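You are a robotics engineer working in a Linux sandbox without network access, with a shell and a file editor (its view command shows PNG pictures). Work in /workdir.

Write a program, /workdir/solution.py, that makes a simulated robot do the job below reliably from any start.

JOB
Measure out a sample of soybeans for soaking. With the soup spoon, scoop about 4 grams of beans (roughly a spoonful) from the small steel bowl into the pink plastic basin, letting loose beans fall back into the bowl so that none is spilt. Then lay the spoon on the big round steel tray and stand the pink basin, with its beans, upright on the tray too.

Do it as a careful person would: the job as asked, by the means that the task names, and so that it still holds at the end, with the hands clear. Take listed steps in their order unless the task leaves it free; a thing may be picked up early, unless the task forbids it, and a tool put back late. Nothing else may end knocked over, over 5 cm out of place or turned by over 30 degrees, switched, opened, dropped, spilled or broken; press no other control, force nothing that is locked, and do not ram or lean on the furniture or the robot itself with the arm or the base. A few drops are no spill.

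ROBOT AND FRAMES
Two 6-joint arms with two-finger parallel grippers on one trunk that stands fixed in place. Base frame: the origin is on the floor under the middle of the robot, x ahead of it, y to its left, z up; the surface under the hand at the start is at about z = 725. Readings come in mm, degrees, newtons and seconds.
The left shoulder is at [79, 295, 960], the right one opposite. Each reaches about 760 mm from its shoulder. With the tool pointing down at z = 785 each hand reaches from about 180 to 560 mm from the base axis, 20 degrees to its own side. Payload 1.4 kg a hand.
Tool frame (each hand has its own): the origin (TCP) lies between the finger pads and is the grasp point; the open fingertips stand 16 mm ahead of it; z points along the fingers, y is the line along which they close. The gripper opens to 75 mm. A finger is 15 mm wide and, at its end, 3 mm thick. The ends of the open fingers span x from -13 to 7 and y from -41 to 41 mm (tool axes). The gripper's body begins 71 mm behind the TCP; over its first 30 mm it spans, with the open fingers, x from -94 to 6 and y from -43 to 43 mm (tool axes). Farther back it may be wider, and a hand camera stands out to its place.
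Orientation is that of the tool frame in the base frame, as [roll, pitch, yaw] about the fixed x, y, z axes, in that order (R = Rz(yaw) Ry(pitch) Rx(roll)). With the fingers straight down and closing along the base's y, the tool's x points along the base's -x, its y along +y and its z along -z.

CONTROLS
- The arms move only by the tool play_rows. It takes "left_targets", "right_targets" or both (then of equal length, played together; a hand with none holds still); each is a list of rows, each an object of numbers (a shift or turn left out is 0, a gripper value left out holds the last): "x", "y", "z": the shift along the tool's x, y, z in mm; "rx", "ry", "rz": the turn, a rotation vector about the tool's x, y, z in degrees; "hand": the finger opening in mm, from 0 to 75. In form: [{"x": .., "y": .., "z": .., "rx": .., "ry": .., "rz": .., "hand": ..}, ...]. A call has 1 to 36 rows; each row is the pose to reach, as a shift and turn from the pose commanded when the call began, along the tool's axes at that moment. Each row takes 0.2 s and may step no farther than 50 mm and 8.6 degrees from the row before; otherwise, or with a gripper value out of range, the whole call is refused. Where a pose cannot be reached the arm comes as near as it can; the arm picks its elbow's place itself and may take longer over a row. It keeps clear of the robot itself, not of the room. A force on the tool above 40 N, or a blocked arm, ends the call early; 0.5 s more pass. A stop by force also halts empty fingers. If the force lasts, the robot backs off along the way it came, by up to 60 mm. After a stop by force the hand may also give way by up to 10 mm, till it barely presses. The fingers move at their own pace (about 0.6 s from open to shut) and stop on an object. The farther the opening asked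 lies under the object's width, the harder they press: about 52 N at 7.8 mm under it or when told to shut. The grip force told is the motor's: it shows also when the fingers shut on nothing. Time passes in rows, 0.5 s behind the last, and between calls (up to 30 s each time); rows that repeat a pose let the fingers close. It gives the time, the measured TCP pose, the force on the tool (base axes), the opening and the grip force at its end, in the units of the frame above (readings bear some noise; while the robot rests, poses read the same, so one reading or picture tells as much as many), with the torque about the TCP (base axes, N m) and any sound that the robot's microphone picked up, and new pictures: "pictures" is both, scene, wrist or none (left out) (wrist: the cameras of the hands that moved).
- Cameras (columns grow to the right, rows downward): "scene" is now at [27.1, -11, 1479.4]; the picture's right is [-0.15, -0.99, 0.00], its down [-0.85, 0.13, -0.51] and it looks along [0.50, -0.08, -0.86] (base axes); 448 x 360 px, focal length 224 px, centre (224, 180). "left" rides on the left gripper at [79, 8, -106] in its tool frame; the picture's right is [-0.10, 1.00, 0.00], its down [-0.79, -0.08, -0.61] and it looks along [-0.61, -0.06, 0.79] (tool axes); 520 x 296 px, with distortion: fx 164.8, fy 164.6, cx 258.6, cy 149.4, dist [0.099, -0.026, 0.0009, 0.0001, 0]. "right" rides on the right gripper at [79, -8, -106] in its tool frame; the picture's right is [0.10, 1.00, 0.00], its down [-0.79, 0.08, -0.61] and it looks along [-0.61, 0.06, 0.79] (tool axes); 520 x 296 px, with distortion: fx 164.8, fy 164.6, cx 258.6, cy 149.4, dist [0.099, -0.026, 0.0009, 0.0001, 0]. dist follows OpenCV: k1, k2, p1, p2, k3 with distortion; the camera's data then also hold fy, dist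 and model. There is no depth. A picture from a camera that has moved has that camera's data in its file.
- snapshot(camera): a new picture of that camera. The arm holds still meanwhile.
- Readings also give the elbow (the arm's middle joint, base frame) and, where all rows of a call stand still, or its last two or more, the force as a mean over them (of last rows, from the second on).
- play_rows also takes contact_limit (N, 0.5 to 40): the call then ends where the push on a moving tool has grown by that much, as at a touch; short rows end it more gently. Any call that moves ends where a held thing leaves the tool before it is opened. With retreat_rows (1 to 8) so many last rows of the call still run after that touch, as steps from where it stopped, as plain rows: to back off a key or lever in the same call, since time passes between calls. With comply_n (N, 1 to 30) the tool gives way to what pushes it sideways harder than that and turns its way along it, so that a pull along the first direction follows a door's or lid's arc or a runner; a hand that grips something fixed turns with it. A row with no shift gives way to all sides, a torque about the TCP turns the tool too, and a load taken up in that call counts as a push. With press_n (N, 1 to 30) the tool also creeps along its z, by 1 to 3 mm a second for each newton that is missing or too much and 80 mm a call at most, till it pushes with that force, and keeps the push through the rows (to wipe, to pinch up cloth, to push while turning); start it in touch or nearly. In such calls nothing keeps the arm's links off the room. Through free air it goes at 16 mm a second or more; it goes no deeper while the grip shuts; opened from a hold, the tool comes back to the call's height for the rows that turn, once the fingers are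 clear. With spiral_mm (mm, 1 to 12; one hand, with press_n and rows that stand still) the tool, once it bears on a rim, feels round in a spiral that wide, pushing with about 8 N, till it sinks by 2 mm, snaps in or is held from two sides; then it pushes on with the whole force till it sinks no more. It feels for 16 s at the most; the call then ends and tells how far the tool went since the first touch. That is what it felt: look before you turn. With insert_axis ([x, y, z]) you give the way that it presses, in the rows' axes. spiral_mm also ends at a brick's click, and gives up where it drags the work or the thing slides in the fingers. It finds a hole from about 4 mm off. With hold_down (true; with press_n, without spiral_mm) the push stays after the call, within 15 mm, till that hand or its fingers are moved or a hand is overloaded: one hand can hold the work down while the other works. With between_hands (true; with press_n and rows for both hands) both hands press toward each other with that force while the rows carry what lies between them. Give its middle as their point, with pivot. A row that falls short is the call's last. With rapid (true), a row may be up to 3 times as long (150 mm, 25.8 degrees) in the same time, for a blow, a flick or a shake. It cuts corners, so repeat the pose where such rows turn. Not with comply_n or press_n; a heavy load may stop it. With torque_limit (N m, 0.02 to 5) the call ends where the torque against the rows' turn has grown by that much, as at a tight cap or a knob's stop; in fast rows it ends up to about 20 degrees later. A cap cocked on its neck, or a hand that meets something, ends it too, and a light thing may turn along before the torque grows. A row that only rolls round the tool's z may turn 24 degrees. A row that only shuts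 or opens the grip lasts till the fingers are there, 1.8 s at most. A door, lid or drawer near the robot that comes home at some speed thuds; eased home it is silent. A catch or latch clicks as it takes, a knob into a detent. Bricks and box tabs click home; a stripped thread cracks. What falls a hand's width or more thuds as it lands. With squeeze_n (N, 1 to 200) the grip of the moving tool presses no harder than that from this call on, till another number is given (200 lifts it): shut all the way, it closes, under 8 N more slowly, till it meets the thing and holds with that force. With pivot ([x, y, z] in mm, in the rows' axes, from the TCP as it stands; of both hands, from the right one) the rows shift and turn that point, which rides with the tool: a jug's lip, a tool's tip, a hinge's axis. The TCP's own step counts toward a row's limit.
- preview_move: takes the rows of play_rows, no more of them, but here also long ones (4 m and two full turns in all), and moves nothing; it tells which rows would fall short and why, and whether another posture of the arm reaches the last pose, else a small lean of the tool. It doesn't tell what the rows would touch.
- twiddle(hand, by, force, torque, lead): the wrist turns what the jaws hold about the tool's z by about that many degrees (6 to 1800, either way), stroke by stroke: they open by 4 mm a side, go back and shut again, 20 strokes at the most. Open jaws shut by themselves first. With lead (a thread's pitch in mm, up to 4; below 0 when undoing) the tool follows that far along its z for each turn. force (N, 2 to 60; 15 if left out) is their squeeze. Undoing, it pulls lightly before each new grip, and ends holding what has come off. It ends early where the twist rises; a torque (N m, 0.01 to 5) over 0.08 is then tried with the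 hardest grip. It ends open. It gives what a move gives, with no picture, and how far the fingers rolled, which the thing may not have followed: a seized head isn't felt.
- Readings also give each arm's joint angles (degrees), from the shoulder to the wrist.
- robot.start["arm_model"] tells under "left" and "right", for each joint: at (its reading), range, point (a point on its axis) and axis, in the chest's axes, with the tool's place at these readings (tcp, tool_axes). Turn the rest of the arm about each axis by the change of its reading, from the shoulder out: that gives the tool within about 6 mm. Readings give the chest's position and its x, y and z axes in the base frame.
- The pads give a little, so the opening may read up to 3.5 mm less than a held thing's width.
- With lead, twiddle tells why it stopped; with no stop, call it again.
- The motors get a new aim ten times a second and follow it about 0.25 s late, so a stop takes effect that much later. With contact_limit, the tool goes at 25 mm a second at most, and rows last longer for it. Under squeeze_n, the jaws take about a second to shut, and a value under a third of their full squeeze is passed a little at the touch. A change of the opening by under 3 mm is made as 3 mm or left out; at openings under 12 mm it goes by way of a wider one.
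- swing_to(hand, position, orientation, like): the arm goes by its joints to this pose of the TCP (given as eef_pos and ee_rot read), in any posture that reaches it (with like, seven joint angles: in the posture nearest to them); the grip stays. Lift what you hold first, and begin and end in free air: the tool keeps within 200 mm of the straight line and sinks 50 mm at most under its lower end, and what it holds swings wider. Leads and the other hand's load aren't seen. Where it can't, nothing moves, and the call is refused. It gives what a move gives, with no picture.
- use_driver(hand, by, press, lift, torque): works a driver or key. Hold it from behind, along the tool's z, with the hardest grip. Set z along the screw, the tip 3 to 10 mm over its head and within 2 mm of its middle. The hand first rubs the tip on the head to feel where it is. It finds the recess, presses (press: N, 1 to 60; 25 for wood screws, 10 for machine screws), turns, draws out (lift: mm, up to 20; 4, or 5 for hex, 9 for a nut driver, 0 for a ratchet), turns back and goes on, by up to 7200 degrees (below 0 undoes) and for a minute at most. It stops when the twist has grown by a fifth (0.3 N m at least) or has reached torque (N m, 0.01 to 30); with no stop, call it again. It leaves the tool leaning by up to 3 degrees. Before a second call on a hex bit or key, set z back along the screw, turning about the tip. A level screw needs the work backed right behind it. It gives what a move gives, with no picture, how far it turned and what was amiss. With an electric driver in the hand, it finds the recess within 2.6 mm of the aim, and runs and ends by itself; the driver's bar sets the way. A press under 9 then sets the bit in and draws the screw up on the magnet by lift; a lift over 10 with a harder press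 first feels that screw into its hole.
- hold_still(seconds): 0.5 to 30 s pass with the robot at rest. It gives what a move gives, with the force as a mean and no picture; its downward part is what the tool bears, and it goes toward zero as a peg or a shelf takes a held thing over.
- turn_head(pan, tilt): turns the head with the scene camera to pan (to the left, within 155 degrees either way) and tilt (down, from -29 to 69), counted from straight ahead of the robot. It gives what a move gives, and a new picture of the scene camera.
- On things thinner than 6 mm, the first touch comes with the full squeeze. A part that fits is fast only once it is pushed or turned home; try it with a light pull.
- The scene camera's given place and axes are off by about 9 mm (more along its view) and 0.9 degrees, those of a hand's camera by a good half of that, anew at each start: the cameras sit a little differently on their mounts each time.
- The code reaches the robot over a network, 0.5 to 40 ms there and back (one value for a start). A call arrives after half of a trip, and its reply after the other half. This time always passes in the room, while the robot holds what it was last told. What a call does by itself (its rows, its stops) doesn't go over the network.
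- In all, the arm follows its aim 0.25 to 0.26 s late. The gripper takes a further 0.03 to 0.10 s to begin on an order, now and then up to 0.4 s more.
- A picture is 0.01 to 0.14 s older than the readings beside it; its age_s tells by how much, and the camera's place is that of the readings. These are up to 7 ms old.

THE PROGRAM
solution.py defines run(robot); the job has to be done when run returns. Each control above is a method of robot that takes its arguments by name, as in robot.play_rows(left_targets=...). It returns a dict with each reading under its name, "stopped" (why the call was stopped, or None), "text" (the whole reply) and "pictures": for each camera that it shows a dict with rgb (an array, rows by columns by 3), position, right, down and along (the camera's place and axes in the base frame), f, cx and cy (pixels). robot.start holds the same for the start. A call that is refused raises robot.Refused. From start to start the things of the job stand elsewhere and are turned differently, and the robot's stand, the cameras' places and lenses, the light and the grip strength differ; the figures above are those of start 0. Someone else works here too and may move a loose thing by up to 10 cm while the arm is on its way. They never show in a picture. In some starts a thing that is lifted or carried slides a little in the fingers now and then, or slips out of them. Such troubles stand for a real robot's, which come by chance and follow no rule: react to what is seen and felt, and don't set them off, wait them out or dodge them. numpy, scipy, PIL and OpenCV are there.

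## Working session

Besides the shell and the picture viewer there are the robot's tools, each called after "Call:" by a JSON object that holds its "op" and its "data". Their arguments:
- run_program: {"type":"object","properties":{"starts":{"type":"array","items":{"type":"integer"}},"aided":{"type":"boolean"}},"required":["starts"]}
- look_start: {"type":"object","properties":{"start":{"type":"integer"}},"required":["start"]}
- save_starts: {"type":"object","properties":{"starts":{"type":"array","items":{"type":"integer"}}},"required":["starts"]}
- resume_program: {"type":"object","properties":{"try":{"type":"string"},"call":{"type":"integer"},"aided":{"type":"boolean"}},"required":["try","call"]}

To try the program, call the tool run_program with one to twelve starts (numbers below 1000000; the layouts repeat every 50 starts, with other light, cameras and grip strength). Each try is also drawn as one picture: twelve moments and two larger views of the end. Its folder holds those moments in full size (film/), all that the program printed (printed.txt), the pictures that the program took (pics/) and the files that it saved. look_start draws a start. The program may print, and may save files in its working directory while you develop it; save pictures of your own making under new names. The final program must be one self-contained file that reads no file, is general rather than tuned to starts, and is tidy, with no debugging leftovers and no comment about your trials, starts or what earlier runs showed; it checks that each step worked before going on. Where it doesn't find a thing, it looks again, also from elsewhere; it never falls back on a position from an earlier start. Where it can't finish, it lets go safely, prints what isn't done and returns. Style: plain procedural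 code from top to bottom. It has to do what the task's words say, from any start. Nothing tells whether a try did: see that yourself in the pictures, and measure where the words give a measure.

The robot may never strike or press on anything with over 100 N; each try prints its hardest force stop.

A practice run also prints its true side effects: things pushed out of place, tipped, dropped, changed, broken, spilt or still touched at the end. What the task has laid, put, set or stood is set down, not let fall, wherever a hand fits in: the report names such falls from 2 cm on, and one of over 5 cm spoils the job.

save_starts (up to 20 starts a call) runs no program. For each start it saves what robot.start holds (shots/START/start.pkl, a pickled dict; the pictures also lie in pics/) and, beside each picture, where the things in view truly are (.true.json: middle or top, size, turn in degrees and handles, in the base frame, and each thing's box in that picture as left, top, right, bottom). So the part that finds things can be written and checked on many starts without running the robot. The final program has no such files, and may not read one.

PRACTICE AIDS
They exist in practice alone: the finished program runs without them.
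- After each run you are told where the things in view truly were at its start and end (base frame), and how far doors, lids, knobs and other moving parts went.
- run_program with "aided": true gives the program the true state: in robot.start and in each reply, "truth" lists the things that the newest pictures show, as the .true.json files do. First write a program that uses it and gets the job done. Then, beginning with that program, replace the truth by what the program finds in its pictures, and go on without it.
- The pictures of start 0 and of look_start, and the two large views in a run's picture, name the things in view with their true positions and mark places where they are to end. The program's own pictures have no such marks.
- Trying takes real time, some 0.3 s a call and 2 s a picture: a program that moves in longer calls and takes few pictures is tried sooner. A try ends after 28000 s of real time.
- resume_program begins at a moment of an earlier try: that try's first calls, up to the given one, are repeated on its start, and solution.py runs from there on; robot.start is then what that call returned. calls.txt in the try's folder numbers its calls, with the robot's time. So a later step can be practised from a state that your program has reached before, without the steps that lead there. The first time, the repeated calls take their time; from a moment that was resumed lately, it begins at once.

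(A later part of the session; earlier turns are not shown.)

```bash
cd /workdir && ls runs/044_start646 && wc -l runs/044_start646/dbg.txt && cat dev/sum.sh && cut -c1-150 runs/044_start646/dbg.txt | head -150
```

```text
calls.txt
dbg.txt
film
film.png
log.pkl
pics
printed.txt
solution.py
1840 runs/044_start646/dbg.txt
for d in "$@"; do echo "== $d $(tail -1 $d/printed.txt | cut -c1-70)"; awk '/^STROKE/{s=1; dep=$4} /^LOAD bowl/{printf "b%s ", $3} /^LOAD basin/{printf "B%s ", $3} /^TIP bowl/{printf "dump "} /^COUNT/{printf "[%.1f+%s] ", $2, $3} /^FINAL/{printf "FINAL %.1f ", $2} /^RECOVER/{printf "<%s> ", substr($0,9,60)} /^RECOUNT/{printf "re=%.1f ", $2} /^SPOT/{printf "relay "} /^GRIP/{printf "g "} /^PINCH/{printf "p "} /play_rows scoop/{if(s){printf "|%.0f| ",dep;s=0}} END{print ""}' $d/dbg.txt | cut -c1-900; done
CALIB [5.  0.7 0.6] 0.87
[1] swing_to  t=1.7 p=[298.2, 152.8, 973.8] F=[-0.4, 0.6, 1.4] w=74.9
[2] swing_to  t=3.2 p=[250.4, 481.8, 961.6] F=[-1.0, -2.5, -0.4] w=74.9
[3] play_rows survey t=3.9 p=[249.7, 480.2, 959.0] F=[-0.7, -0.6, 1.7] w=74.9
   want [250. 480. 960.] off [-0.3  0.2 -1. ]
[4] snapshot survey t=None p=None F=None w=None
   round tray [ 462.8 -230.3  725. ] 0.59 0.61 1.00
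   round bowl [430.4  31.5 725. ] 0.68 0.71 1.00
   round basin [669.  148.6 725. ] 0.88 0.85 1.00
[5] play_rows survey t=5.1 p=[250.1, 479.6, 960.0] F=[-0.6, -0.8, -3.0] w=74.9
   want [250. 480. 960.] off [ 0.1 -0.4  0. ]
[6] snapshot survey t=None p=None F=None w=None
   spoon [350.9 207.5 725.   12.1] 0.59
[7] play_rows hover t=8.5 p=[359.9, 207.6, 869.5] F=[1.7, -0.5, 0.4] w=33.8
   want [360.7 209.6 870. ] off [-0.8 -2.  -0.5]
[8] snapshot hover t=None p=None F=None w=None
   round bowl [452.8  42.9 726.3] 0.51 0.66 0.91
   spoon [353.2 211.  729.9  17.3] 0.51
GRIP [-10.   0.  16.] 180.0 68.38480365009764
[9] play_rows near t=10.7 p=[342.7, 207.4, 820.8] F=[0.8, -0.2, 1.7] w=33.8
   want [343.7 208.  821. ] off [-1.  -0.6 -0.2]
[10] play_rows near t=11.9 p=[342.4, 208.5, 763.6] F=[-0.4, -0.9, 2.6] w=33.8
   want [343.7 208.  765. ] off [-1.3  0.5 -1.4]
[11] snapshot near t=None p=None F=None w=None
   confirm [372.6 223.8 729.5  12.7] 0.19 0.48
[12] play_rows near t=14.0 p=[344.5, 207.5, 835.4] F=[-0.3, -0.2, -2.4] w=33.8
   want [343.7 208.  835. ] off [ 0.8 -0.5  0.4]
[13] play_rows hover t=14.9 p=[362.1, 214.4, 870.1] F=[-1.3, -0.8, -2.3] w=33.8
   want [362.8 214.  870. ] off [-0.7  0.4  0.1]
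[14] snapshot hover t=None p=None F=None w=None
   round bowl [454.2  42.8 726.1] 0.62 0.67 1.00
   spoon [346.6 287.5 728.7  39.6] 0.42
[15] play_rows hover t=20.5 p=[328.5, 245.9, 863.1] F=[4.3, -2.3, -1.2] w=33.8
   want [329.5 246.3 862.8] off [-1.  -0.4  0.3]
[16] snapshot hover t=None p=None F=None w=None
   spoon [348.6 290.6 727.2  38.5] 0.65
GRIP [-25.    0.   18.9] 0.0 25.31199509159262
[17] play_rows near t=23.1 p=[326.5, 275.9, 824.8] F=[2.1, -3.6, -1.4] w=33.8
   want [329.  275.  823.9] off [-2.5  0.9  0.9]
[18] play_rows near t=24.2 p=[325.9, 276.7, 766.7] F=[-1.3, -1.5, 2.6] w=33.8
   want [329.  275.  767.9] off [-3.1  1.7 -1.2]
[19] snapshot near t=None p=None F=None w=None
   confirm [344.5 292.8 730.4  38.2] 0.73 1.00
[20] play_rows grasp t=25.7 p=[320.7, 279.9, 762.5] F=[-1.1, -4.3, 1.0] w=33.8
   want [324.8 277.3 763.9] off [-4.1  2.6 -1.4]
[21] play_rows grasp t=27.0 p=[324.9, 277.4, 749.2] F=[-1.6, -1.6, 3.3] w=33.8
   want [324.8 277.3 749.9] off [ 0.1  0.1 -0.7]
[22] play_rows grasp t=28.0 p=[323.9, 278.3, 747.3] F=[-7.5, -1.4, 10.7] w=33.8
   want [324.8 277.3 742.9] off [-0.9  1.   4.4]
[23] play_rows grasp t=29.0 p=[326.4, 276.6, 747.1] F=[0.8, -0.2, 0.8] w=16.6 STOP stopped in row 1 (left hand): the force on the tool passed its limi
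   TEXT ['stops so far: 1, the hardest at 40 N', 'stopped in row 1 (left hand): the force on the tool passed its limit at 40 N (the readings are from 
RECOVER stopped in row 1 (left hand): the force on the tool passed its limit at 40 N (the readings are from after the stop); the commanded pose is now
[24] play_rows recover t=30.4 p=[323.7, 281.4, 748.0] F=[-1.6, -0.2, 0.4] w=33.1
[25] play_rows recover t=32.1 p=[327.9, 276.0, 856.3] F=[0.1, 0.3, -1.7] w=33.5
   want [326.4 276.6 855. ] off [ 1.5 -0.6  1.3]
[26] play_rows survey t=37.8 p=[254.8, 479.2, 961.0] F=[-4.6, -3.6, -2.3] w=33.5
   want [250. 480. 960.] off [ 4.8 -0.8  1. ]
[27] snapshot survey t=None p=None F=None w=None
   round tray [ 462.4 -230.3  725. ] 0.58 0.60 1.00
   round bowl [430.1  31.4 725. ] 0.68 0.72 1.00
   round basin [669.1 148.9 725. ] 0.88 0.86 1.00
[28] play_rows hover t=43.3 p=[326.9, 249.9, 861.6] F=[0.4, 0.8, -0.7] w=33.5
   want [328.2 251.3 862.8] off [-1.3 -1.4 -1.2]
[29] snapshot hover t=None p=None F=None w=None
   spoon [353.3 288.3 726.3  41.6] 0.64
GRIP [-25.    0.   18.9] 0.0 30.65991657960143
[30] play_rows near t=45.9 p=[333.7, 270.3, 822.2] F=[3.1, -1.1, -1.8] w=33.5
   want [334.6 271.7 823.9] off [-0.9 -1.4 -1.7]
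[31] play_rows near t=47.0 p=[331.2, 273.4, 765.1] F=[-0.9, 1.7, 3.0] w=33.5
   want [334.6 271.7 767.9] off [-3.4  1.7 -2.8]
[32] snapshot near t=None p=None F=None w=None
   confirm [348.5 289.5 728.1  41.5] 0.70 1.00
[33] play_rows grasp t=48.6 p=[326.0, 274.3, 760.2] F=[0.7, -0.5, 2.7] w=33.5
   want [329.8 273.  763.9] off [-3.8  1.3 -3.7]
[34] play_rows grasp t=50.0 p=[330.2, 273.3, 748.6] F=[-1.1, 1.3, 2.7] w=33.5
   want [329.8 273.  749.9] off [ 0.4  0.3 -1.3]
[35] play_rows grasp t=50.9 p=[329.7, 273.1, 747.5] F=[-6.4, -0.7, 12.4] w=33.1
   want [329.8 273.  742.9] off [-0.1  0.1  4.6]
[36] play_rows grasp t=52.2 p=[331.7, 272.5, 746.7] F=[-4.2, 0.8, 7.0] w=11.2
[37] play_rows grasp t=53.8 p=[330.8, 273.7, 832.8] F=[-0.9, 0.2, -3.8] w=11.2
   want [329.8 273.  832.9] off [ 1.   0.7 -0.1]
[38] snapshot lifted t=None p=None F=None w=None
   grip [-3.2 -0.4  1. ] [ 0.  -2.5 -0.1] 0.76 0.83
[39] play_rows lifted t=56.4 p=[570.4, 185.5, 833.7] F=[-10.1, 4.1, -0.9] w=11.2
   want [572.7 189.1 839.6] off [-2.3 -3.6 -5.9]
[40] play_rows lifted t=57.1 p=[571.4, 185.6, 834.2] F=[-7.5, 2.2, -0.3] w=11.2
   want [572.7 189.1 839.6] off [-1.3 -3.5 -5.4]
[41] snapshot at basin t=None p=None F=None w=None
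   grip [ 1.8  0.7 -0.1] [-0.   3.  -0.1] 0.75 0.86
   round basin [678.1 170.5 739.9] 0.44 0.80 0.50
COUNT None 0.0
[42] play_rows at basin t=58.3 p=[579.9, 200.5, 853.3] F=[9.3, -3.6, -0.7] w=11.2
   want [579.7 205.4 855.2] off [ 0.2 -4.9 -1.9]
[43] snapshot at basin t=None p=None F=None w=None
   grip [0.1 0.5 1.1] [-0.   0.1 -0.7] 0.71 0.84
   round basin [682.4 169.6 742. ] 0.58 0.83 0.66
   beans 0.0 0
COUNT 0 0.0
WAY basin [[20, 65, -20], [30, 90, -30], [40, 100, -30], [50, 110, -30], [60, 125, -30], [70, 135, -20], [80, 145, -10], [90, 145, 0], [100, 140, 0], 
STROKE 67 0 0.0
[44] play_rows at basin t=61.7 p=[405.0, 10.9, 831.5] F=[-0.2, -0.3, 1.7] w=11.2
   want [411.3  13.1 838.1] off [-6.3 -2.2 -6.6]
[45] snapshot at bowl t=None p=None F=None w=None
   grip [-0.6  0.1 -0.8] [ 0.  -1.4 -0.3] 0.72 0.84
   round bowl [422.4  30.8 727.4] 0.48 0.68 0.65
STROKE 67 0 0.0
WAY bowl [[20, 90, 0], [30, 95, 0], [40, 100, 0], [50, 105, 0], [60, 110, 0], [70, 115, 0], [80, 120, 0], [90, 120, 0], [100, 120, 0], [110, 120, 0]]
[46] play_rows scoop t=65.3 p=[359.7, -6.9, 856.6] F=[-2.2, 2.0, 0.2] w=11.2
   want [362.2  -5.6 860. ] off [-2.5 -1.3 -3.4]
[47] play_rows scoop t=69.0 p=[365.6, 1.5, 824.2] F=[-2.7, 4.8, -0.7] w=11.2
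   want [372.6   0.5 831.3] off [-7.   1.  -7.1]
[48] play_rows scoop t=72.0 p=[367.4, -1.8, 847.3] F=[3.9, -6.3, -1.9] w=11.2
   want [371.7  -3.7 854.1] off [-4.3  1.9 -6.8]
WAY bowl [[20, 90, 0], [30, 95, 0], [40, 100, 0], [50, 105, 0], [60, 110, 0], [70, 115, 0], [80, 120, 0], [90, 120, 0], [100, 120, 0], [110, 120, 0]]
[49] play_rows scoop t=74.9 p=[387.0, -16.3, 849.8] F=[0.2, 1.4, 0.3] w=11.2
   want [391.3 -12.8 854.4] off [-4.3 -3.5 -4.6]
[50] snapshot at bowl t=None p=None F=None w=None
   grip [ 0.6 -0.9  0.1] [ 0.  -0.2  1. ] 0.57 0.84
   round bowl [417.4  30.  725.7] 0.40 0.71 0.60
LOAD bowl 11.9
WAY bowl [[20, 90, 0], [30, 95, 0], [40, 100, 0], [50, 105, 0], [60, 110, 0], [70, 115, 0], [80, 120, 0], [90, 120, 0], [100, 120, 0], [110, 120, 0]]
[51] play_rows tip t=81.6 p=[418.4, 64.1, 868.2] F=[-0.4, 0.7, 2.5] w=11.2
   want [421.7  64.9 875.9] off [-3.3 -0.8 -7.7]
[52] play_rows tip t=85.8 p=[379.3, -13.6, 846.3] F=[1.9, -2.7, 0.5] w=11.2
   want [384.8 -13.2 852.9] off [-5.5 -0.4 -6.6]
TIP bowl
WAY bowl [[20, 90, 0], [30, 95, 0], [40, 100, 0], [50, 105, 0], [60, 110, 0], [70, 115, 0], [80, 120, 0], [90, 120, 0], [100, 120, 0], [110, 120, 0]]
[53] play_rows tip t=86.9 p=[381.8, -15.2, 847.4] F=[-2.9, 4.8, -1.3] w=11.2
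   want [384.8 -13.2 852.9] off [-3.  -2.  -5.5]
[54] snapshot at bowl t=None p=None F=None w=None
   grip [ 1.2 -0.3 -0.9] [-0.   1.8  0.4] 0.73 0.84
   round bowl [418.3  31.5 726.7] 0.40 0.71 0.59
LOAD bowl 0.0
WAY basin [[20, 65, -20], [30, 85, -30], [40, 95, -30], [50, 110, -30], [60, 125, -30], [70, 135, -20], [80, 145, -10], [90, 145, 0], [100, 140, 0], [
STROKE 67 0 -4.0
[55] play_rows at bowl t=88.8 p=[366.8, 4.3, 833.3] F=[4.4, -6.3, -1.7] w=11.2
   want [372.3   5.1 840.5] off [-5.5 -0.8 -7.2]
[56] snapshot at bowl t=None p=None F=None w=None
   grip [-2.2 -0.8 -0.4] [-0.  -2.2  0.4] 0.73 0.84
   round bowl [421.7  31.3 730. ] 0.42 0.70 0.56
STROKE 70 0 -4.0
WAY bowl [[20, 90, 0], [30, 95, 0], [40, 100, 0], [50, 110, 0], [60, 115, 0], [70, 120, 0], [80, 125, 0], [90, 125, 0], [100, 125, 0], [110, 120, -10]
[57] play_rows scoop t=92.3 p=[360.5, -6.8, 858.2] F=[-4.8, 2.7, -1.0] w=11.2
   want [363.3  -5.8 862.8] off [-2.8 -1.  -4.6]
[58] play_rows scoop t=95.9 p=[367.2, 0.4, 827.2] F=[3.2, -3.0, -1.7] w=11.2
   want [373.1   0.7 834.7] off [-5.9 -0.3 -7.5]
[59] play_rows scoop t=98.6 p=[364.8, -0.8, 850.3] F=[2.9, -2.6, 0.1] w=11.2
   want [369.5  -1.3 856.1] off [-4.7  0.5 -5.8]
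WAY bowl [[20, 90, 0], [30, 95, 0], [40, 100, 0], [50, 110, 0], [60, 115, 0], [70, 120, 0], [80, 125, 0], [90, 125, 0], [100, 125, 0], [110, 120, -10]
[60] play_rows scoop t=101.4 p=[384.9, -13.2, 853.4] F=[-2.1, 3.6, 0.4] w=11.2
```

View /workdir/runs/044_start646/film.png

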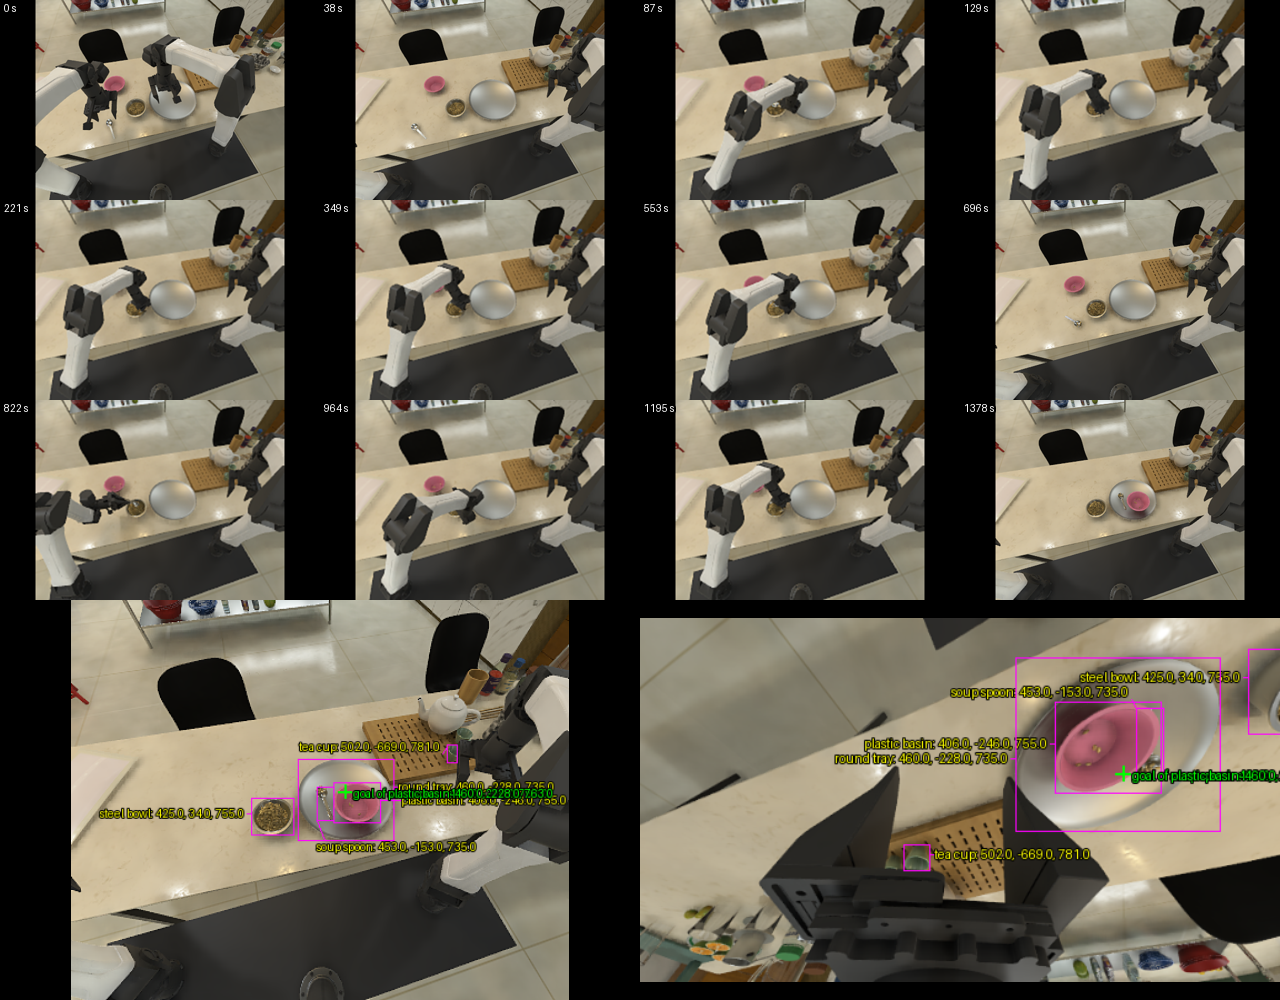

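```bash
cd /workdir && sed -n 345,432p src/main.py
```

```text
    return way


def carry_to(tool):
    """Moves the spoon gently, without tipping it."""
    glide([tool], step=16, turn=4)


def hold_over(name):
    """Takes the spoon to above the bowl or the basin and gives the number of beans in it."""
    view = approach(name, lambda: carry_to(tool_at(tipping_way(name)[0, 3:])))
    dbg("LOAD", name, f"{beans_in_spoon(view):.1f}")
    return beans_in_spoon(view)


def tip(name):
    """Tips the spoon over the bowl or the basin below it, waits for the beans to fall and comes back above the rim."""
    stops = list(tipping_way(name)[:, 3:])
    tag("tip")
    follow(joint_way([read_joints()] + stops, 25, 5.5) + stops[-1:] * 2)
    now.loaded = False
    follow(joint_way(stops[::-1]))
    dbg("TIP", name)


def scoop(depth):
    """Takes a spoonful and leans it over the bowl, farther than on the way to the basin, so loose beans fall back."""
    carrying_lean = tipping_way("basin")[0, 2]
    approach("bowl", lambda: travel(scooping_stroke(depth)[0]))
    stroke = scooping_stroke(depth)
    pitch, turn, lean = tipping_way("bowl")[2, :3]
    tag("scoop")
    now.loaded = True
    glide(stroke[1:2])
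    glide(stroke[2:], step=7, turn=3.5)
    for sideways in (min(lean, carrying_lean) - 10, lean):
        tool = spoon_over(now.places["bowl"], turn, sideways, 13, HEIGHT["bowl"] + 13, pitch)
        if room([tool], 11) > 5:
            glide([tool], step=12)
            return


def unload():
    """Tips loose beans in the held spoon back into the bowl."""
    if now.loaded:
        now.loaded = False
        hold_over("bowl")
        tip("bowl")


def counting_pose(side_first):
    """A tool pose beside the basin from which the hand's camera sees all its floor past the spoon."""
    centre = now.places["basin"]
    here = outward(centre)
    options = []
    for turn in range(50, 181, 5):
        for lean in (0, -10, -20):
            for side in (-1, 1):
                rotation = rz(here + turn) @ rx(lean) @ ry(20)
                spoon = pose(centre - rotation @ [45, 100 * side, -80], rotation)
                tool = spoon @ now.grip
                slant = flat_distance(apply(tool, CAMERA), centre)
                if slant < 150 and room([tool], 11) > 12 and clearance(apply(spoon, skin("spoon"))) > 12:
                    cost = turn_between(tool, now.aim) - lean + max(0, slant - 115) + 100 * (side != side_first)
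                    options.append((cost, tool))
    if not options:
        raise Interrupted("the basin's floor cannot be seen")
    return min(options, key=lambda option: option[0])[1]


def count_beans():
    """Notes the number of beans in the basin and gives the number that are still in the spoon."""
    for side in (-1, -1, 1):
        view = approach("basin", lambda: carry_to(counting_pose(side)))
        count = beans_in_basin(view)
        dbg("COUNT", count, f"{beans_in_spoon(view):.1f}")
        if count is not None:
            now.count = count
            return beans_in_spoon(view)
    raise Interrupted("the basin's floor is hidden")


def turn_spoon_over():
    """Stands the held spoon on its tip at a free place, a little past upright, and lets it lie over that way."""
    options = []
    for distance, heading, turn in product(range(250, 520, 25), range(-50, 15, 5), range(90, 181, 10)):
        point = upright(SHOULDER + distance * toward(heading), 0)[:3, 3]
        tool = spoon_over(point, turn, 0, 0, 0, 100)
```

```bash
cd /workdir && sed -i 's/cut -c1-900/cut -c1-2500/' dev/sum.sh && sh dev/sum.sh runs/044_start6*; cat dev/t48.py
```

```text
== runs/044_start605 Done: the basin holds about 3.8 g and stands on the tray with the spoo
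g relay g [0.0+0.0] |0| b0.9 B1.1 [1.0+0.0] |3| b1.0 B1.2 [2.0+0.0] |5| b1.0 B1.1 [3.0+0.0] |8| b3.9 B4.4 [7.0+0.0] FINAL 7.0 p p re=7.0 
== runs/044_start608 Done: the basin holds about 4.3 g and stands on the tray with the spoo
g relay g [0.0+0.0] |0| b5.8 B5.0 [5.0+0.0] |-2| b0.0 |0| b1.2 B0.9 [6.0+0.0] |1| b0.0 |3| b2.6 dump b0.0 |1| b2.3 B2.1 [8.0+0.0] FINAL 8.0 p p re=8.0 
== runs/044_start612 Done: the basin holds about 3.8 g and stands on the tray with the spoo
g relay g <stopped in row 5 (left hand): the held thing left the tool; > g <stopped in row 5 (left hand): the held thing left the tool; > g [0.0+0.0] |0| b0.0 |3| b1.5 B1.3 [1.0+0.0] |5| b0.0 |8| b2.4 B2.2 [3.0+0.0] |9| b3.5 B3.3 [6.0+0.0] |9| b0.0 |10| b0.0 |12| b5.8 dump b0.0 |8| b3.6 dump b0.0 |6| b0.0 |7| b1.3 B1.1 [7.0+0.0] FINAL 7.0 p p re=8.0 
== runs/044_start615 Done: the basin holds about 3.8 g and stands on the tray with the spoo
g g relay g [0.0+0.0] |0| b4.4 B4.4 [4.0+0.0] |-1| b0.0 |2| b0.0 |5| b2.2 B2.2 [6.0+0.0] |6| b1.1 B1.1 [7.0+0.0] FINAL 7.0 p p re=7.0 
== runs/044_start625 Done: the basin holds about 4.3 g and stands on the tray with the spoo
g <it found no way there; nothing moved> relay g [0.0+0.0] |0| b3.6 B2.9 [3.0+0.0] |-0| b1.4 B1.2 [4.0+0.0] |2| b0.0 |5| b0.0 |8| b5.1 dump b0.0 |6| b4.7 dump b0.0 |5| b1.4 B1.1 [5.0+0.0] |7| b3.0 B2.9 [8.0+0.0] FINAL 8.0 p p re=8.0 
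== runs/044_start629 Done: the basin holds about 3.8 g and stands on the tray with the spoo
g g relay g <stopped in row 4 (left hand): the held thing left the tool; > g [0.0+0.0] |0| b1.4 B1.2 [1.0+0.0] |2| b6.9 B5.5 [7.0+0.0] FINAL 7.0 p p re=7.0 
== runs/044_start632 Done: the basin holds about 3.8 g and stands on the tray with the spoo
g g relay g [0.0+0.0] |0| b0.1 |3| b0.1 |6| b2.1 B2.0 [2.0+0.0] |7| b5.4 B5.1 [7.0+0.0] FINAL 7.0 p p re=7.0 
== runs/044_start635 Done: the basin holds about 3.8 g and stands on the tray with the spoo
g relay g [0.0+0.0] |0| b2.7 B2.3 [2.0+0.0] |1| b1.6 B1.4 [3.0+0.0] |3| b3.2 B2.5 [5.0+0.0] |3| b6.2 dump b0.1 |-1| b0.3 |1| b0.1 |4| b2.8 B2.6 [7.0+0.0] FINAL 7.0 p p re=7.0 
== runs/044_start637 Done: the basin holds about 3.8 g and stands on the tray with the spoo
g [0.0+0.0] [0.0+0.0] |0| b7.2 B7.0 [7.0+0.0] FINAL 7.0 p p re=6.0 
== runs/044_start641 Done: the basin holds about 3.8 g and stands on the tray with the spoo
g relay g [0.0+0.0] |0| b7.0 B8.0 [7.0+0.7] FINAL 7.0 p p re=6.0 
== runs/044_start644 Done: the basin holds about 3.8 g and stands on the tray with the spoo
g [0.0+0.0] |0| b8.9 dump b1.3 |-4| b1.5 |-1| b2.8 B2.7 [1.0+1.1] |1| b3.8 B3.4 [3.0+0.9] |2| b4.5 B4.6 [6.0+1.1] |2| b2.7 B2.2 [7.0+1.0] FINAL 7.0 p p re=7.0 
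== runs/044_start646 Not done, the amount is off: the basin holds about 2.7 g and stands on
g g <stopped in row 1 (left hand): the force on the tool passed i> g [0.0+0.0] [0.0+0.0] |0| b11.9 dump b0.0 |-4| b3.5 B3.1 [0.0+0.0] [3.0+0.0] |-4| b5.6 dump b0.0 |-6| b1.2 B1.0 [0.0+0.0] [0.0+0.0] [4.0+0.0] |-4| b17.6 dump b5.5 |-8| b5.1 |-5| b5.1 |-2| b8.3 dump b6.8 |-2| b8.1 dump b6.2 |0| b8.7 dump b6.6 |1| b6.9 |4| b9.4 dump b5.6 |5| b12.3 dump b4.3 |2| b8.3 dump b9.2 |1| b9.4 |4| b9.7 |7| b14.4 dump b4.4 |5| b17.5 dump b3.8 |1| b9.2 dump b4.2 |-1| b6.1 B6.0 [0.0+4.4] [5.0+4.6] |1| b8.9 dump b9.3 |-1| b11.1 dump b7.9 |-1| b15.1 dump b9.2 relay g <stopped in row 5 (left hand): the held thing left the tool; > g [5.0+7.1] |0| b14.4 dump b7.6 |-4| b9.8 dump b6.7 |-4| b6.7 |-1| b10.4 dump b7.7 |-3| b5.5 |0| b9.8 dump b5.3 |-2| b5.1 |1| b7.6 dump b6.2 |1| b6.3 |3| b8.8 dump b6.8 |3| b7.1 |5| b15.8 dump b7.1 |1| b8.6 dump b9.1 |2| b15.0 dump b7.7 |-1| b9.9 dump b8.2 |-1| b12.1 dump b9.8 |-3| b11.7 dump b10.5 |-2| b12.0 dump b10.7 |-1| b13.0 dump b11.0 |-1| b10.5 |2| b11.9 dump b11.9 |3| b12.6 dump b10.0 |5| b14.8 dump b10.2 |2| b12.3 dump b7.7 FINAL 5.0 p p re=5.0 
exec(open('/workdir/dev/vt.py').read())
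run=sys.argv[1]; ims=[]; want=[int(a) for a in sys.argv[2:]]
for i,tag,v,T in logged(run):
    if i in want: ims.append(draw(v,[],f'{i} {tag}'))
sheet(ims,2,sc=0.75)
```

```bash
cd /workdir && cat src/core.py
```

```text
"""Spoons about 4 g of soybeans from the bowl into the basin, then puts the spoon and the basin on the tray.

The left arm does the work. The head's camera finds the things, the hand's camera places them exactly and counts
the beans, and whatever is taken up or set down is lowered till the arm feels the ground.
"""
from functools import lru_cache
from itertools import product
from types import SimpleNamespace

import cv2
import numpy as np
from scipy import ndimage
from scipy.spatial.transform import Rotation

# Lengths are in mm and angles in degrees. A pose is a 4 x 4 matrix.
TABLE = 725.0
TRAY_FLOOR = TABLE + 4

# The round things: the rim's height and the radii of its clear edges, the outer one first.
HEIGHT = {"bowl": 60.0, "basin": 51.0, "tray": 19.0}
RADII = {"bowl": (68.0, 60.0), "basin": (77.0,), "tray": (171.0,)}
BASIN_FLOOR, BASIN_SLOPE = 49.0, 22.0

# The spoon's frame lies under its middle, x toward the dish and z up.
TIP = np.array([67.5, 0.0, 13.0])
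DISH = np.array([41.5, 0.0, 0.0])

# A bean's mass in grams and the area that it covers.
BEAN_MASS, BEAN_AREA = 0.54, 56.0
BEANS_WANTED = 4 / BEAN_MASS

# The left arm: its shoulder, its joints' ranges less a margin and their lag by friction, and in the tool's frame
# its wrist, its camera and the end of its shut fingers.
SHOULDER = np.array([60.0, 300.0, 960.0])
LOWEST = np.array([-145, -85, 28, -86, 10, -116.0])
HIGHEST = np.array([170, 115, 172, 86, 170, 116.0])
LAG = np.array([0.2, 0.65, 0.5, 0.3, 0.25, 0.25])
WRIST = np.array([-44.0, 0.0, -166.5])
CAMERA = np.array([79.0, 8.0, -106.0])
FINGERTIP = np.array([-2.0, 0.0, 16.0])

# What is known about the robot and the things; begin() sets it up.
now = SimpleNamespace()


class Failed(Exception):
    """The job cannot go on."""


class Interrupted(Exception):
    """A step has to begin again: the arm met something, lost what it held or does not see what it expected."""


# ---------------------------------------------------------------- geometry

def rx(angle):
    c, s = np.cos(np.radians(angle)), np.sin(np.radians(angle))
    return np.array([[1, 0, 0], [0, c, -s], [0, s, c]])


def ry(angle):
    c, s = np.cos(np.radians(angle)), np.sin(np.radians(angle))
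    return np.array([[c, 0, s], [0, 1, 0], [-s, 0, c]])


def rz(angle):
    c, s = np.cos(np.radians(angle)), np.sin(np.radians(angle))
    return np.array([[c, -s, 0], [s, c, 0], [0, 0, 1]])


def pose(position, rotation):
    result = np.eye(4)
    result[:3, :3], result[:3, 3] = rotation, position
    return result


def upright(position, heading, z=TABLE):
    return pose([position[0], position[1], z], rz(heading))


def shifted(place, shift):
    return pose(place[:3, 3] + shift, place[:3, :3])


def raised(place, height):
    return shifted(place, [0, 0, height])


def along_fingers(tool, distance):
    return tool @ pose([0, 0, distance], np.eye(3))


def apply(place, points):
    return np.asarray(points) @ place[:3, :3].T + place[:3, 3]


def toward(heading):
    return rz(heading)[:, 0]


def bearing(vector):
    return np.degrees(np.arctan2(vector[1], vector[0]))


def outward(point):
    """The heading from the left shoulder to a point."""
    return bearing(point - SHOULDER)


def flat_distance(a, b):
    return np.hypot(a[..., 0] - b[..., 0], a[..., 1] - b[..., 1])


def turn_between(a, b):
    return np.degrees(np.arccos(np.clip((np.sum(a[:3, :3] * b[:3, :3]) - 1) / 2, -1, 1)))


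def downward(heading, tilt=0.0, lean=0.0):
    """Fingers down with the camera's side toward heading, tilted that way and leant sideways."""
    return rz(heading) @ rx(lean) @ ry(-tilt) @ np.diag([1.0, -1.0, -1.0])


def between(a, b, step, turn):
    """Poses along the straight way from a to b, without a."""
    vector = Rotation.from_matrix(a[:3, :3].T @ b[:3, :3]).as_rotvec()
    count = int(np.ceil(max(np.linalg.norm(b[:3, 3] - a[:3, 3]) / step, turn_between(a, b) / turn, 1)))
    return [pose(a[:3, 3] + (b[:3, 3] - a[:3, 3]) * part,
                 a[:3, :3] @ Rotation.from_rotvec(vector * part).as_matrix())
            for part in np.arange(1, count + 1) / count]


def ring(radius, z, count=24, stretch=1.0, phase=0.0):
    """Points of a level circle, or of an ellipse stretched along x."""
    angles = np.arange(count) * 2 * np.pi / count + phase
    return np.c_[stretch * radius * np.cos(angles), radius * np.sin(angles), np.full(count, z)]


def dish_ring(grow=0.0, count=24, phase=0.0):
    """The rim of the spoon's dish, in the spoon's frame."""
    return ring(19.8 + grow, 13, count, (26 + grow) / (19.8 + grow), phase) + DISH


def hinge_of(grip):
    """The point of the held thing that lies between the fingers."""
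    return np.array([grip[0, 3], 0, 12]) if now.held == "spoon" else grip[:3, 3]


def swung(grip, pitch, roll=0):
    """The grip after the held thing has swung between the fingers; with a positive pitch the spoon's dish sinks."""
    hinge, turn = hinge_of(grip), ry(-pitch) @ rx(roll)
    return pose(hinge - turn @ hinge, turn) @ grip


def skin(name):
    """Points on the outside of a thing, in its own frame."""
    if name == "spoon":
        return np.concatenate([dish_ring(0, 8), [DISH, (0, 0, 10), (-35, 0, 10), (-67.5, 0, 10)]])
    return np.concatenate([ring(RADII[name][0], HEIGHT[name]), ring(RADII[name][0] - 25, 0)])


# ---------------------------------------------------------------- the left arm

def tool_at(joints):
    swing, shoulder, elbow, wrist, side, roll = joints
    point = ([20, 0, 0] + 264 * ry(shoulder)[:, 2] + 252.2 * ry(shoulder + elbow - 13.77)[:, 2]
             + 74 * ry(shoulder + elbow + wrist)[:, 2])
    rotation = rz(-swing) @ ry(shoulder + elbow + wrist) @ rx(90 - side) @ rz(-roll)
    return pose(SHOULDER + rz(-swing) @ point - rotation @ WRIST, rotation)


def joints_for(tool):
    """The joint angles that put the tool there, or None."""
    centre = apply(tool, WRIST) - SHOULDER
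    swing = -bearing(centre)
    axes, centre = rz(swing) @ tool[:3, :3], rz(swing) @ centre
    pitch = np.degrees(np.arctan2(axes[0, 2], axes[2, 2])) % 360
    out, _, up = centre - [20, 0, 0] - 74 * ry(pitch)[:, 2]
    cosine = (out ** 2 + up ** 2 - 264 ** 2 - 252.2 ** 2) / (2 * 264 * 252.2)
    if abs(cosine) > 1:
        return None
    shoulder = bearing([up, out]) - bearing([264 + 252.2 * cosine, 252.2 * np.sqrt(1 - cosine ** 2)])
    elbow = np.degrees(np.arccos(cosine)) + 13.77
    joints = np.array([swing, shoulder, elbow, pitch - shoulder - elbow,
                       np.degrees(np.arccos(np.clip(-axes[1, 2], -1, 1))), bearing(ry(pitch)[:, 0] @ axes)])
    return joints if (joints > LOWEST).all() and (joints < HIGHEST).all() else None


def reachable(tools):
    """Whether the arm can take these poses with its wrist clear of the table."""
    return all(apply(tool, WRIST)[2] > TABLE + 110 and joints_for(tool) is not None for tool in tools)


@lru_cache(maxsize=None)
def hand_points(opening):
    """Points on the skin of the fingers, the gripper, the wrist and the camera, in the tool's frame."""
    points = []
    for z, back, thick in ((16, -10, 3), (0, -26, 8), (-18, -48, 15), (-35, -72, 24), (-52, -96, 32), (-85, -96, 32)):
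        for x in np.linspace(back, 6, 2 + int(-back / 25)):
            points += [(x, side * (opening / 2 + out), z) for side in (-1, 1) for out in (0, thick)]
    for angle in range(0, 360, 45):
        points += [[-44, 0, z] + 45 * toward(angle) for z in (-120, -170, -215)]
        points += [[90, 8, -120] + 22 * turn @ toward(angle) for turn in (np.eye(3), rx(90))]
    return np.array(points + [(20, 8, -120), (50, 8, -120)], float)


def clearance(points, ignore=()):
    """How near the points come to the round things, the table and the robot's base plate."""
    points = np.reshape(points, (-1, 3))
    gaps = [np.maximum(points[:, 0] - 166, points[:, 2] - 850)]
    if "table" not in ignore:
        gaps.append(points[:, 2] - TABLE)
    for name, centre in now.places.items():
        if name not in ignore and name != now.held:
            out = flat_distance(points, centre) - RADII[name][0]
            out = np.abs(out + 10) - 10 if name == "tray" else out
            up = points[:, 2] - TABLE - HEIGHT[name]
            gaps.append(np.where((out > 0) & (up > 0), np.hypot(out, up), np.maximum(out, up)))
    return np.min(gaps)


def room(tools, opening, ignore=()):
    """The hand's least clearance at these poses; very negative where one is out of reach."""
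    if not reachable(tools):
        return -1000.0
    return clearance([apply(tool, hand_points(opening)) for tool in tools], ignore)


# ---------------------------------------------------------------- moving

def read_tool():
    reading = now.reading
    return pose(reading["left_eef_pos"], Rotation.from_euler("xyz", reading["left_ee_rot"], degrees=True).as_matrix())


def read_joints():
    return np.delete(now.reading["left_joint angles"], 2)


def read_opening():
    return round(now.reading["left_grip_width"])


def swing_arm(hand, tool):
    now.reading = now.robot.swing_to(
        hand=hand, position=tool[:3, 3].tolist(), like=list(now.reading[f"{hand}_joint angles"]),
        orientation=Rotation.from_matrix(tool[:3, :3]).as_euler("xyz", degrees=True).tolist())


def play(commands, opening=None):
    """Sends poses as rows, which count from the arm's last command.

    After a stop that command is the pose where the arm stands. After a row that falls short it is given afresh.
    """
    for first in range(0, len(commands), 36):
        rows = []
        for command in commands[first:first + 36]:
            change = np.linalg.inv(now.command) @ command
            numbers = [*change[:3, 3], *Rotation.from_matrix(change[:3, :3]).as_rotvec(degrees=True)]
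            rows.append(dict(zip(("x", "y", "z", "rx", "ry", "rz"), map(float, numbers))))
            if opening is not None:
                rows[-1]["hand"] = float(opening)
        now.reading = now.robot.play_rows(left_targets=rows)
        now.command = command
        if now.reading["stopped"]:
            now.command = now.aim = read_tool()
            raise Interrupted(now.reading["stopped"])
        if "out of reach" in now.reading["text"]:
            now.command = now.aim = tool_at(np.clip(read_joints(), LOWEST + 1, HIGHEST - 1))
            swing_arm("left", now.command)
            return


def follow(way, opening=None):
    """Runs through a list of joint angles, leading each joint by its lag."""
    commands, last, lead = [], read_joints(), np.zeros(6)
    for joints in way:
        lead = np.where(np.abs(joints - last) > 0.05, np.sign(joints - last) * LAG, lead)
        commands += between(commands[-1] if commands else now.command, tool_at(joints + lead), 48, 8.4)
        last = joints
    goal = now.aim = tool_at(way[-1])
    play(commands, opening)
    if np.linalg.norm(now.aim[:3, 3] - goal[:3, 3]) > 20 or turn_between(now.aim, goal) > 10:
        raise Interrupted("the arm falls short of a pose")
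    dbg("   want", now.aim[:3, 3], "off", read_tool()[:3, 3] - now.aim[:3, 3])


def joint_way(stops, step=38.0, turn=7.0):
    """Evenly spaced joint angles through a list of postures, without the first."""
    way = []
    for start, goal in zip(stops, stops[1:]):
        tools = [tool_at(joints) for joints in np.linspace(start, goal, 9)]
        count = 8 * max(max(np.linalg.norm(a[:3, 3] - b[:3, 3]) / step, turn_between(a, b) / turn)
                        for a, b in zip(tools, tools[1:]))
        way += list(np.linspace(start, goal, int(count) + 2)[1:])
    return way


def glide(tools, step=20.0, turn=4.0):
    """Moves the tool in straight lines through the given poses."""
    way = [joints_for(tool) for a, b in zip([now.aim] + tools, tools) for tool in between(a, b, step, turn)]
    if way[-1] is None:
        raise Interrupted("a pose is out of reach")
    follow([joints for joints in way if joints is not None])


def move_by(shift, step=20.0):
    """Moves the tool straight by a shift, as far as the arm reaches."""
    tools = [shifted(now.aim, part) for part in np.linspace(np.zeros(3), shift, 6)[1:]]
    tools = [tool for tool in tools if reachable([tool])]
    if tools:
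        glide(tools[-1:], step)


def rise(height):
    move_by([0, 0, height])


def travel(goal, opening=None):
    """Moves the tool to a pose through free air, in an arc as high as the things on the way ask for."""
    start, end = read_joints(), joints_for(goal)
    if end is None:
        raise Interrupted("a pose is out of reach")
    points = hand_points(max(read_opening(), opening or 0))
    if now.held:
        points = np.concatenate([points, apply(np.linalg.inv(now.grip), skin(now.held))])
    ends = [apply(tool_at(joints), points) for joints in (start, end)]
    spare = [clearance(skin_at_end) - 4 for skin_at_end in ends]
    options = []
    for lift in (0, 5, 10, 16, 24, 34):
        up = np.array([0, -lift, 0, 0, 0, 0])
        way = joint_way([start, start + up, end + up, end] if lift else [start, end])
        worst = 0
        for joints in way:
            here = apply(tool_at(joints), points)
            away = [np.linalg.norm(here - skin_at_end, axis=1).mean() for skin_at_end in ends]
            worst = min(worst, clearance(here) - min(35, *(gap + 0.2 * far for gap, far in zip(spare, away))))
        options.append((worst, way))
        if worst == 0:
            break
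    follow(max(options, key=lambda option: option[0])[1], opening)


def touch_down(tool):
    """Lowers the tool to a pose, and on till it or what it holds bears lightly on the ground."""
    glide([raised(tool, 20)], step=10)
    trailing = np.clip(read_tool()[2, 3] - now.aim[2, 3], 0, 4)
    for depth in range(-6, 44, 7):
        glide([raised(tool, -depth)], step=4)
        held_up = read_tool()[2, 3] - now.aim[2, 3] - trailing
        if held_up > 11:
            rise(held_up - 6)
        if held_up > 4:
            return
    raise Interrupted("the hand finds no ground")


def set_fingers(opening):
    play([now.command] * 3, opening)
    return now.reading["left_grip_width"]


def let_go(opening):
    now.held, now.loaded = None, False
    set_fingers(opening)
```

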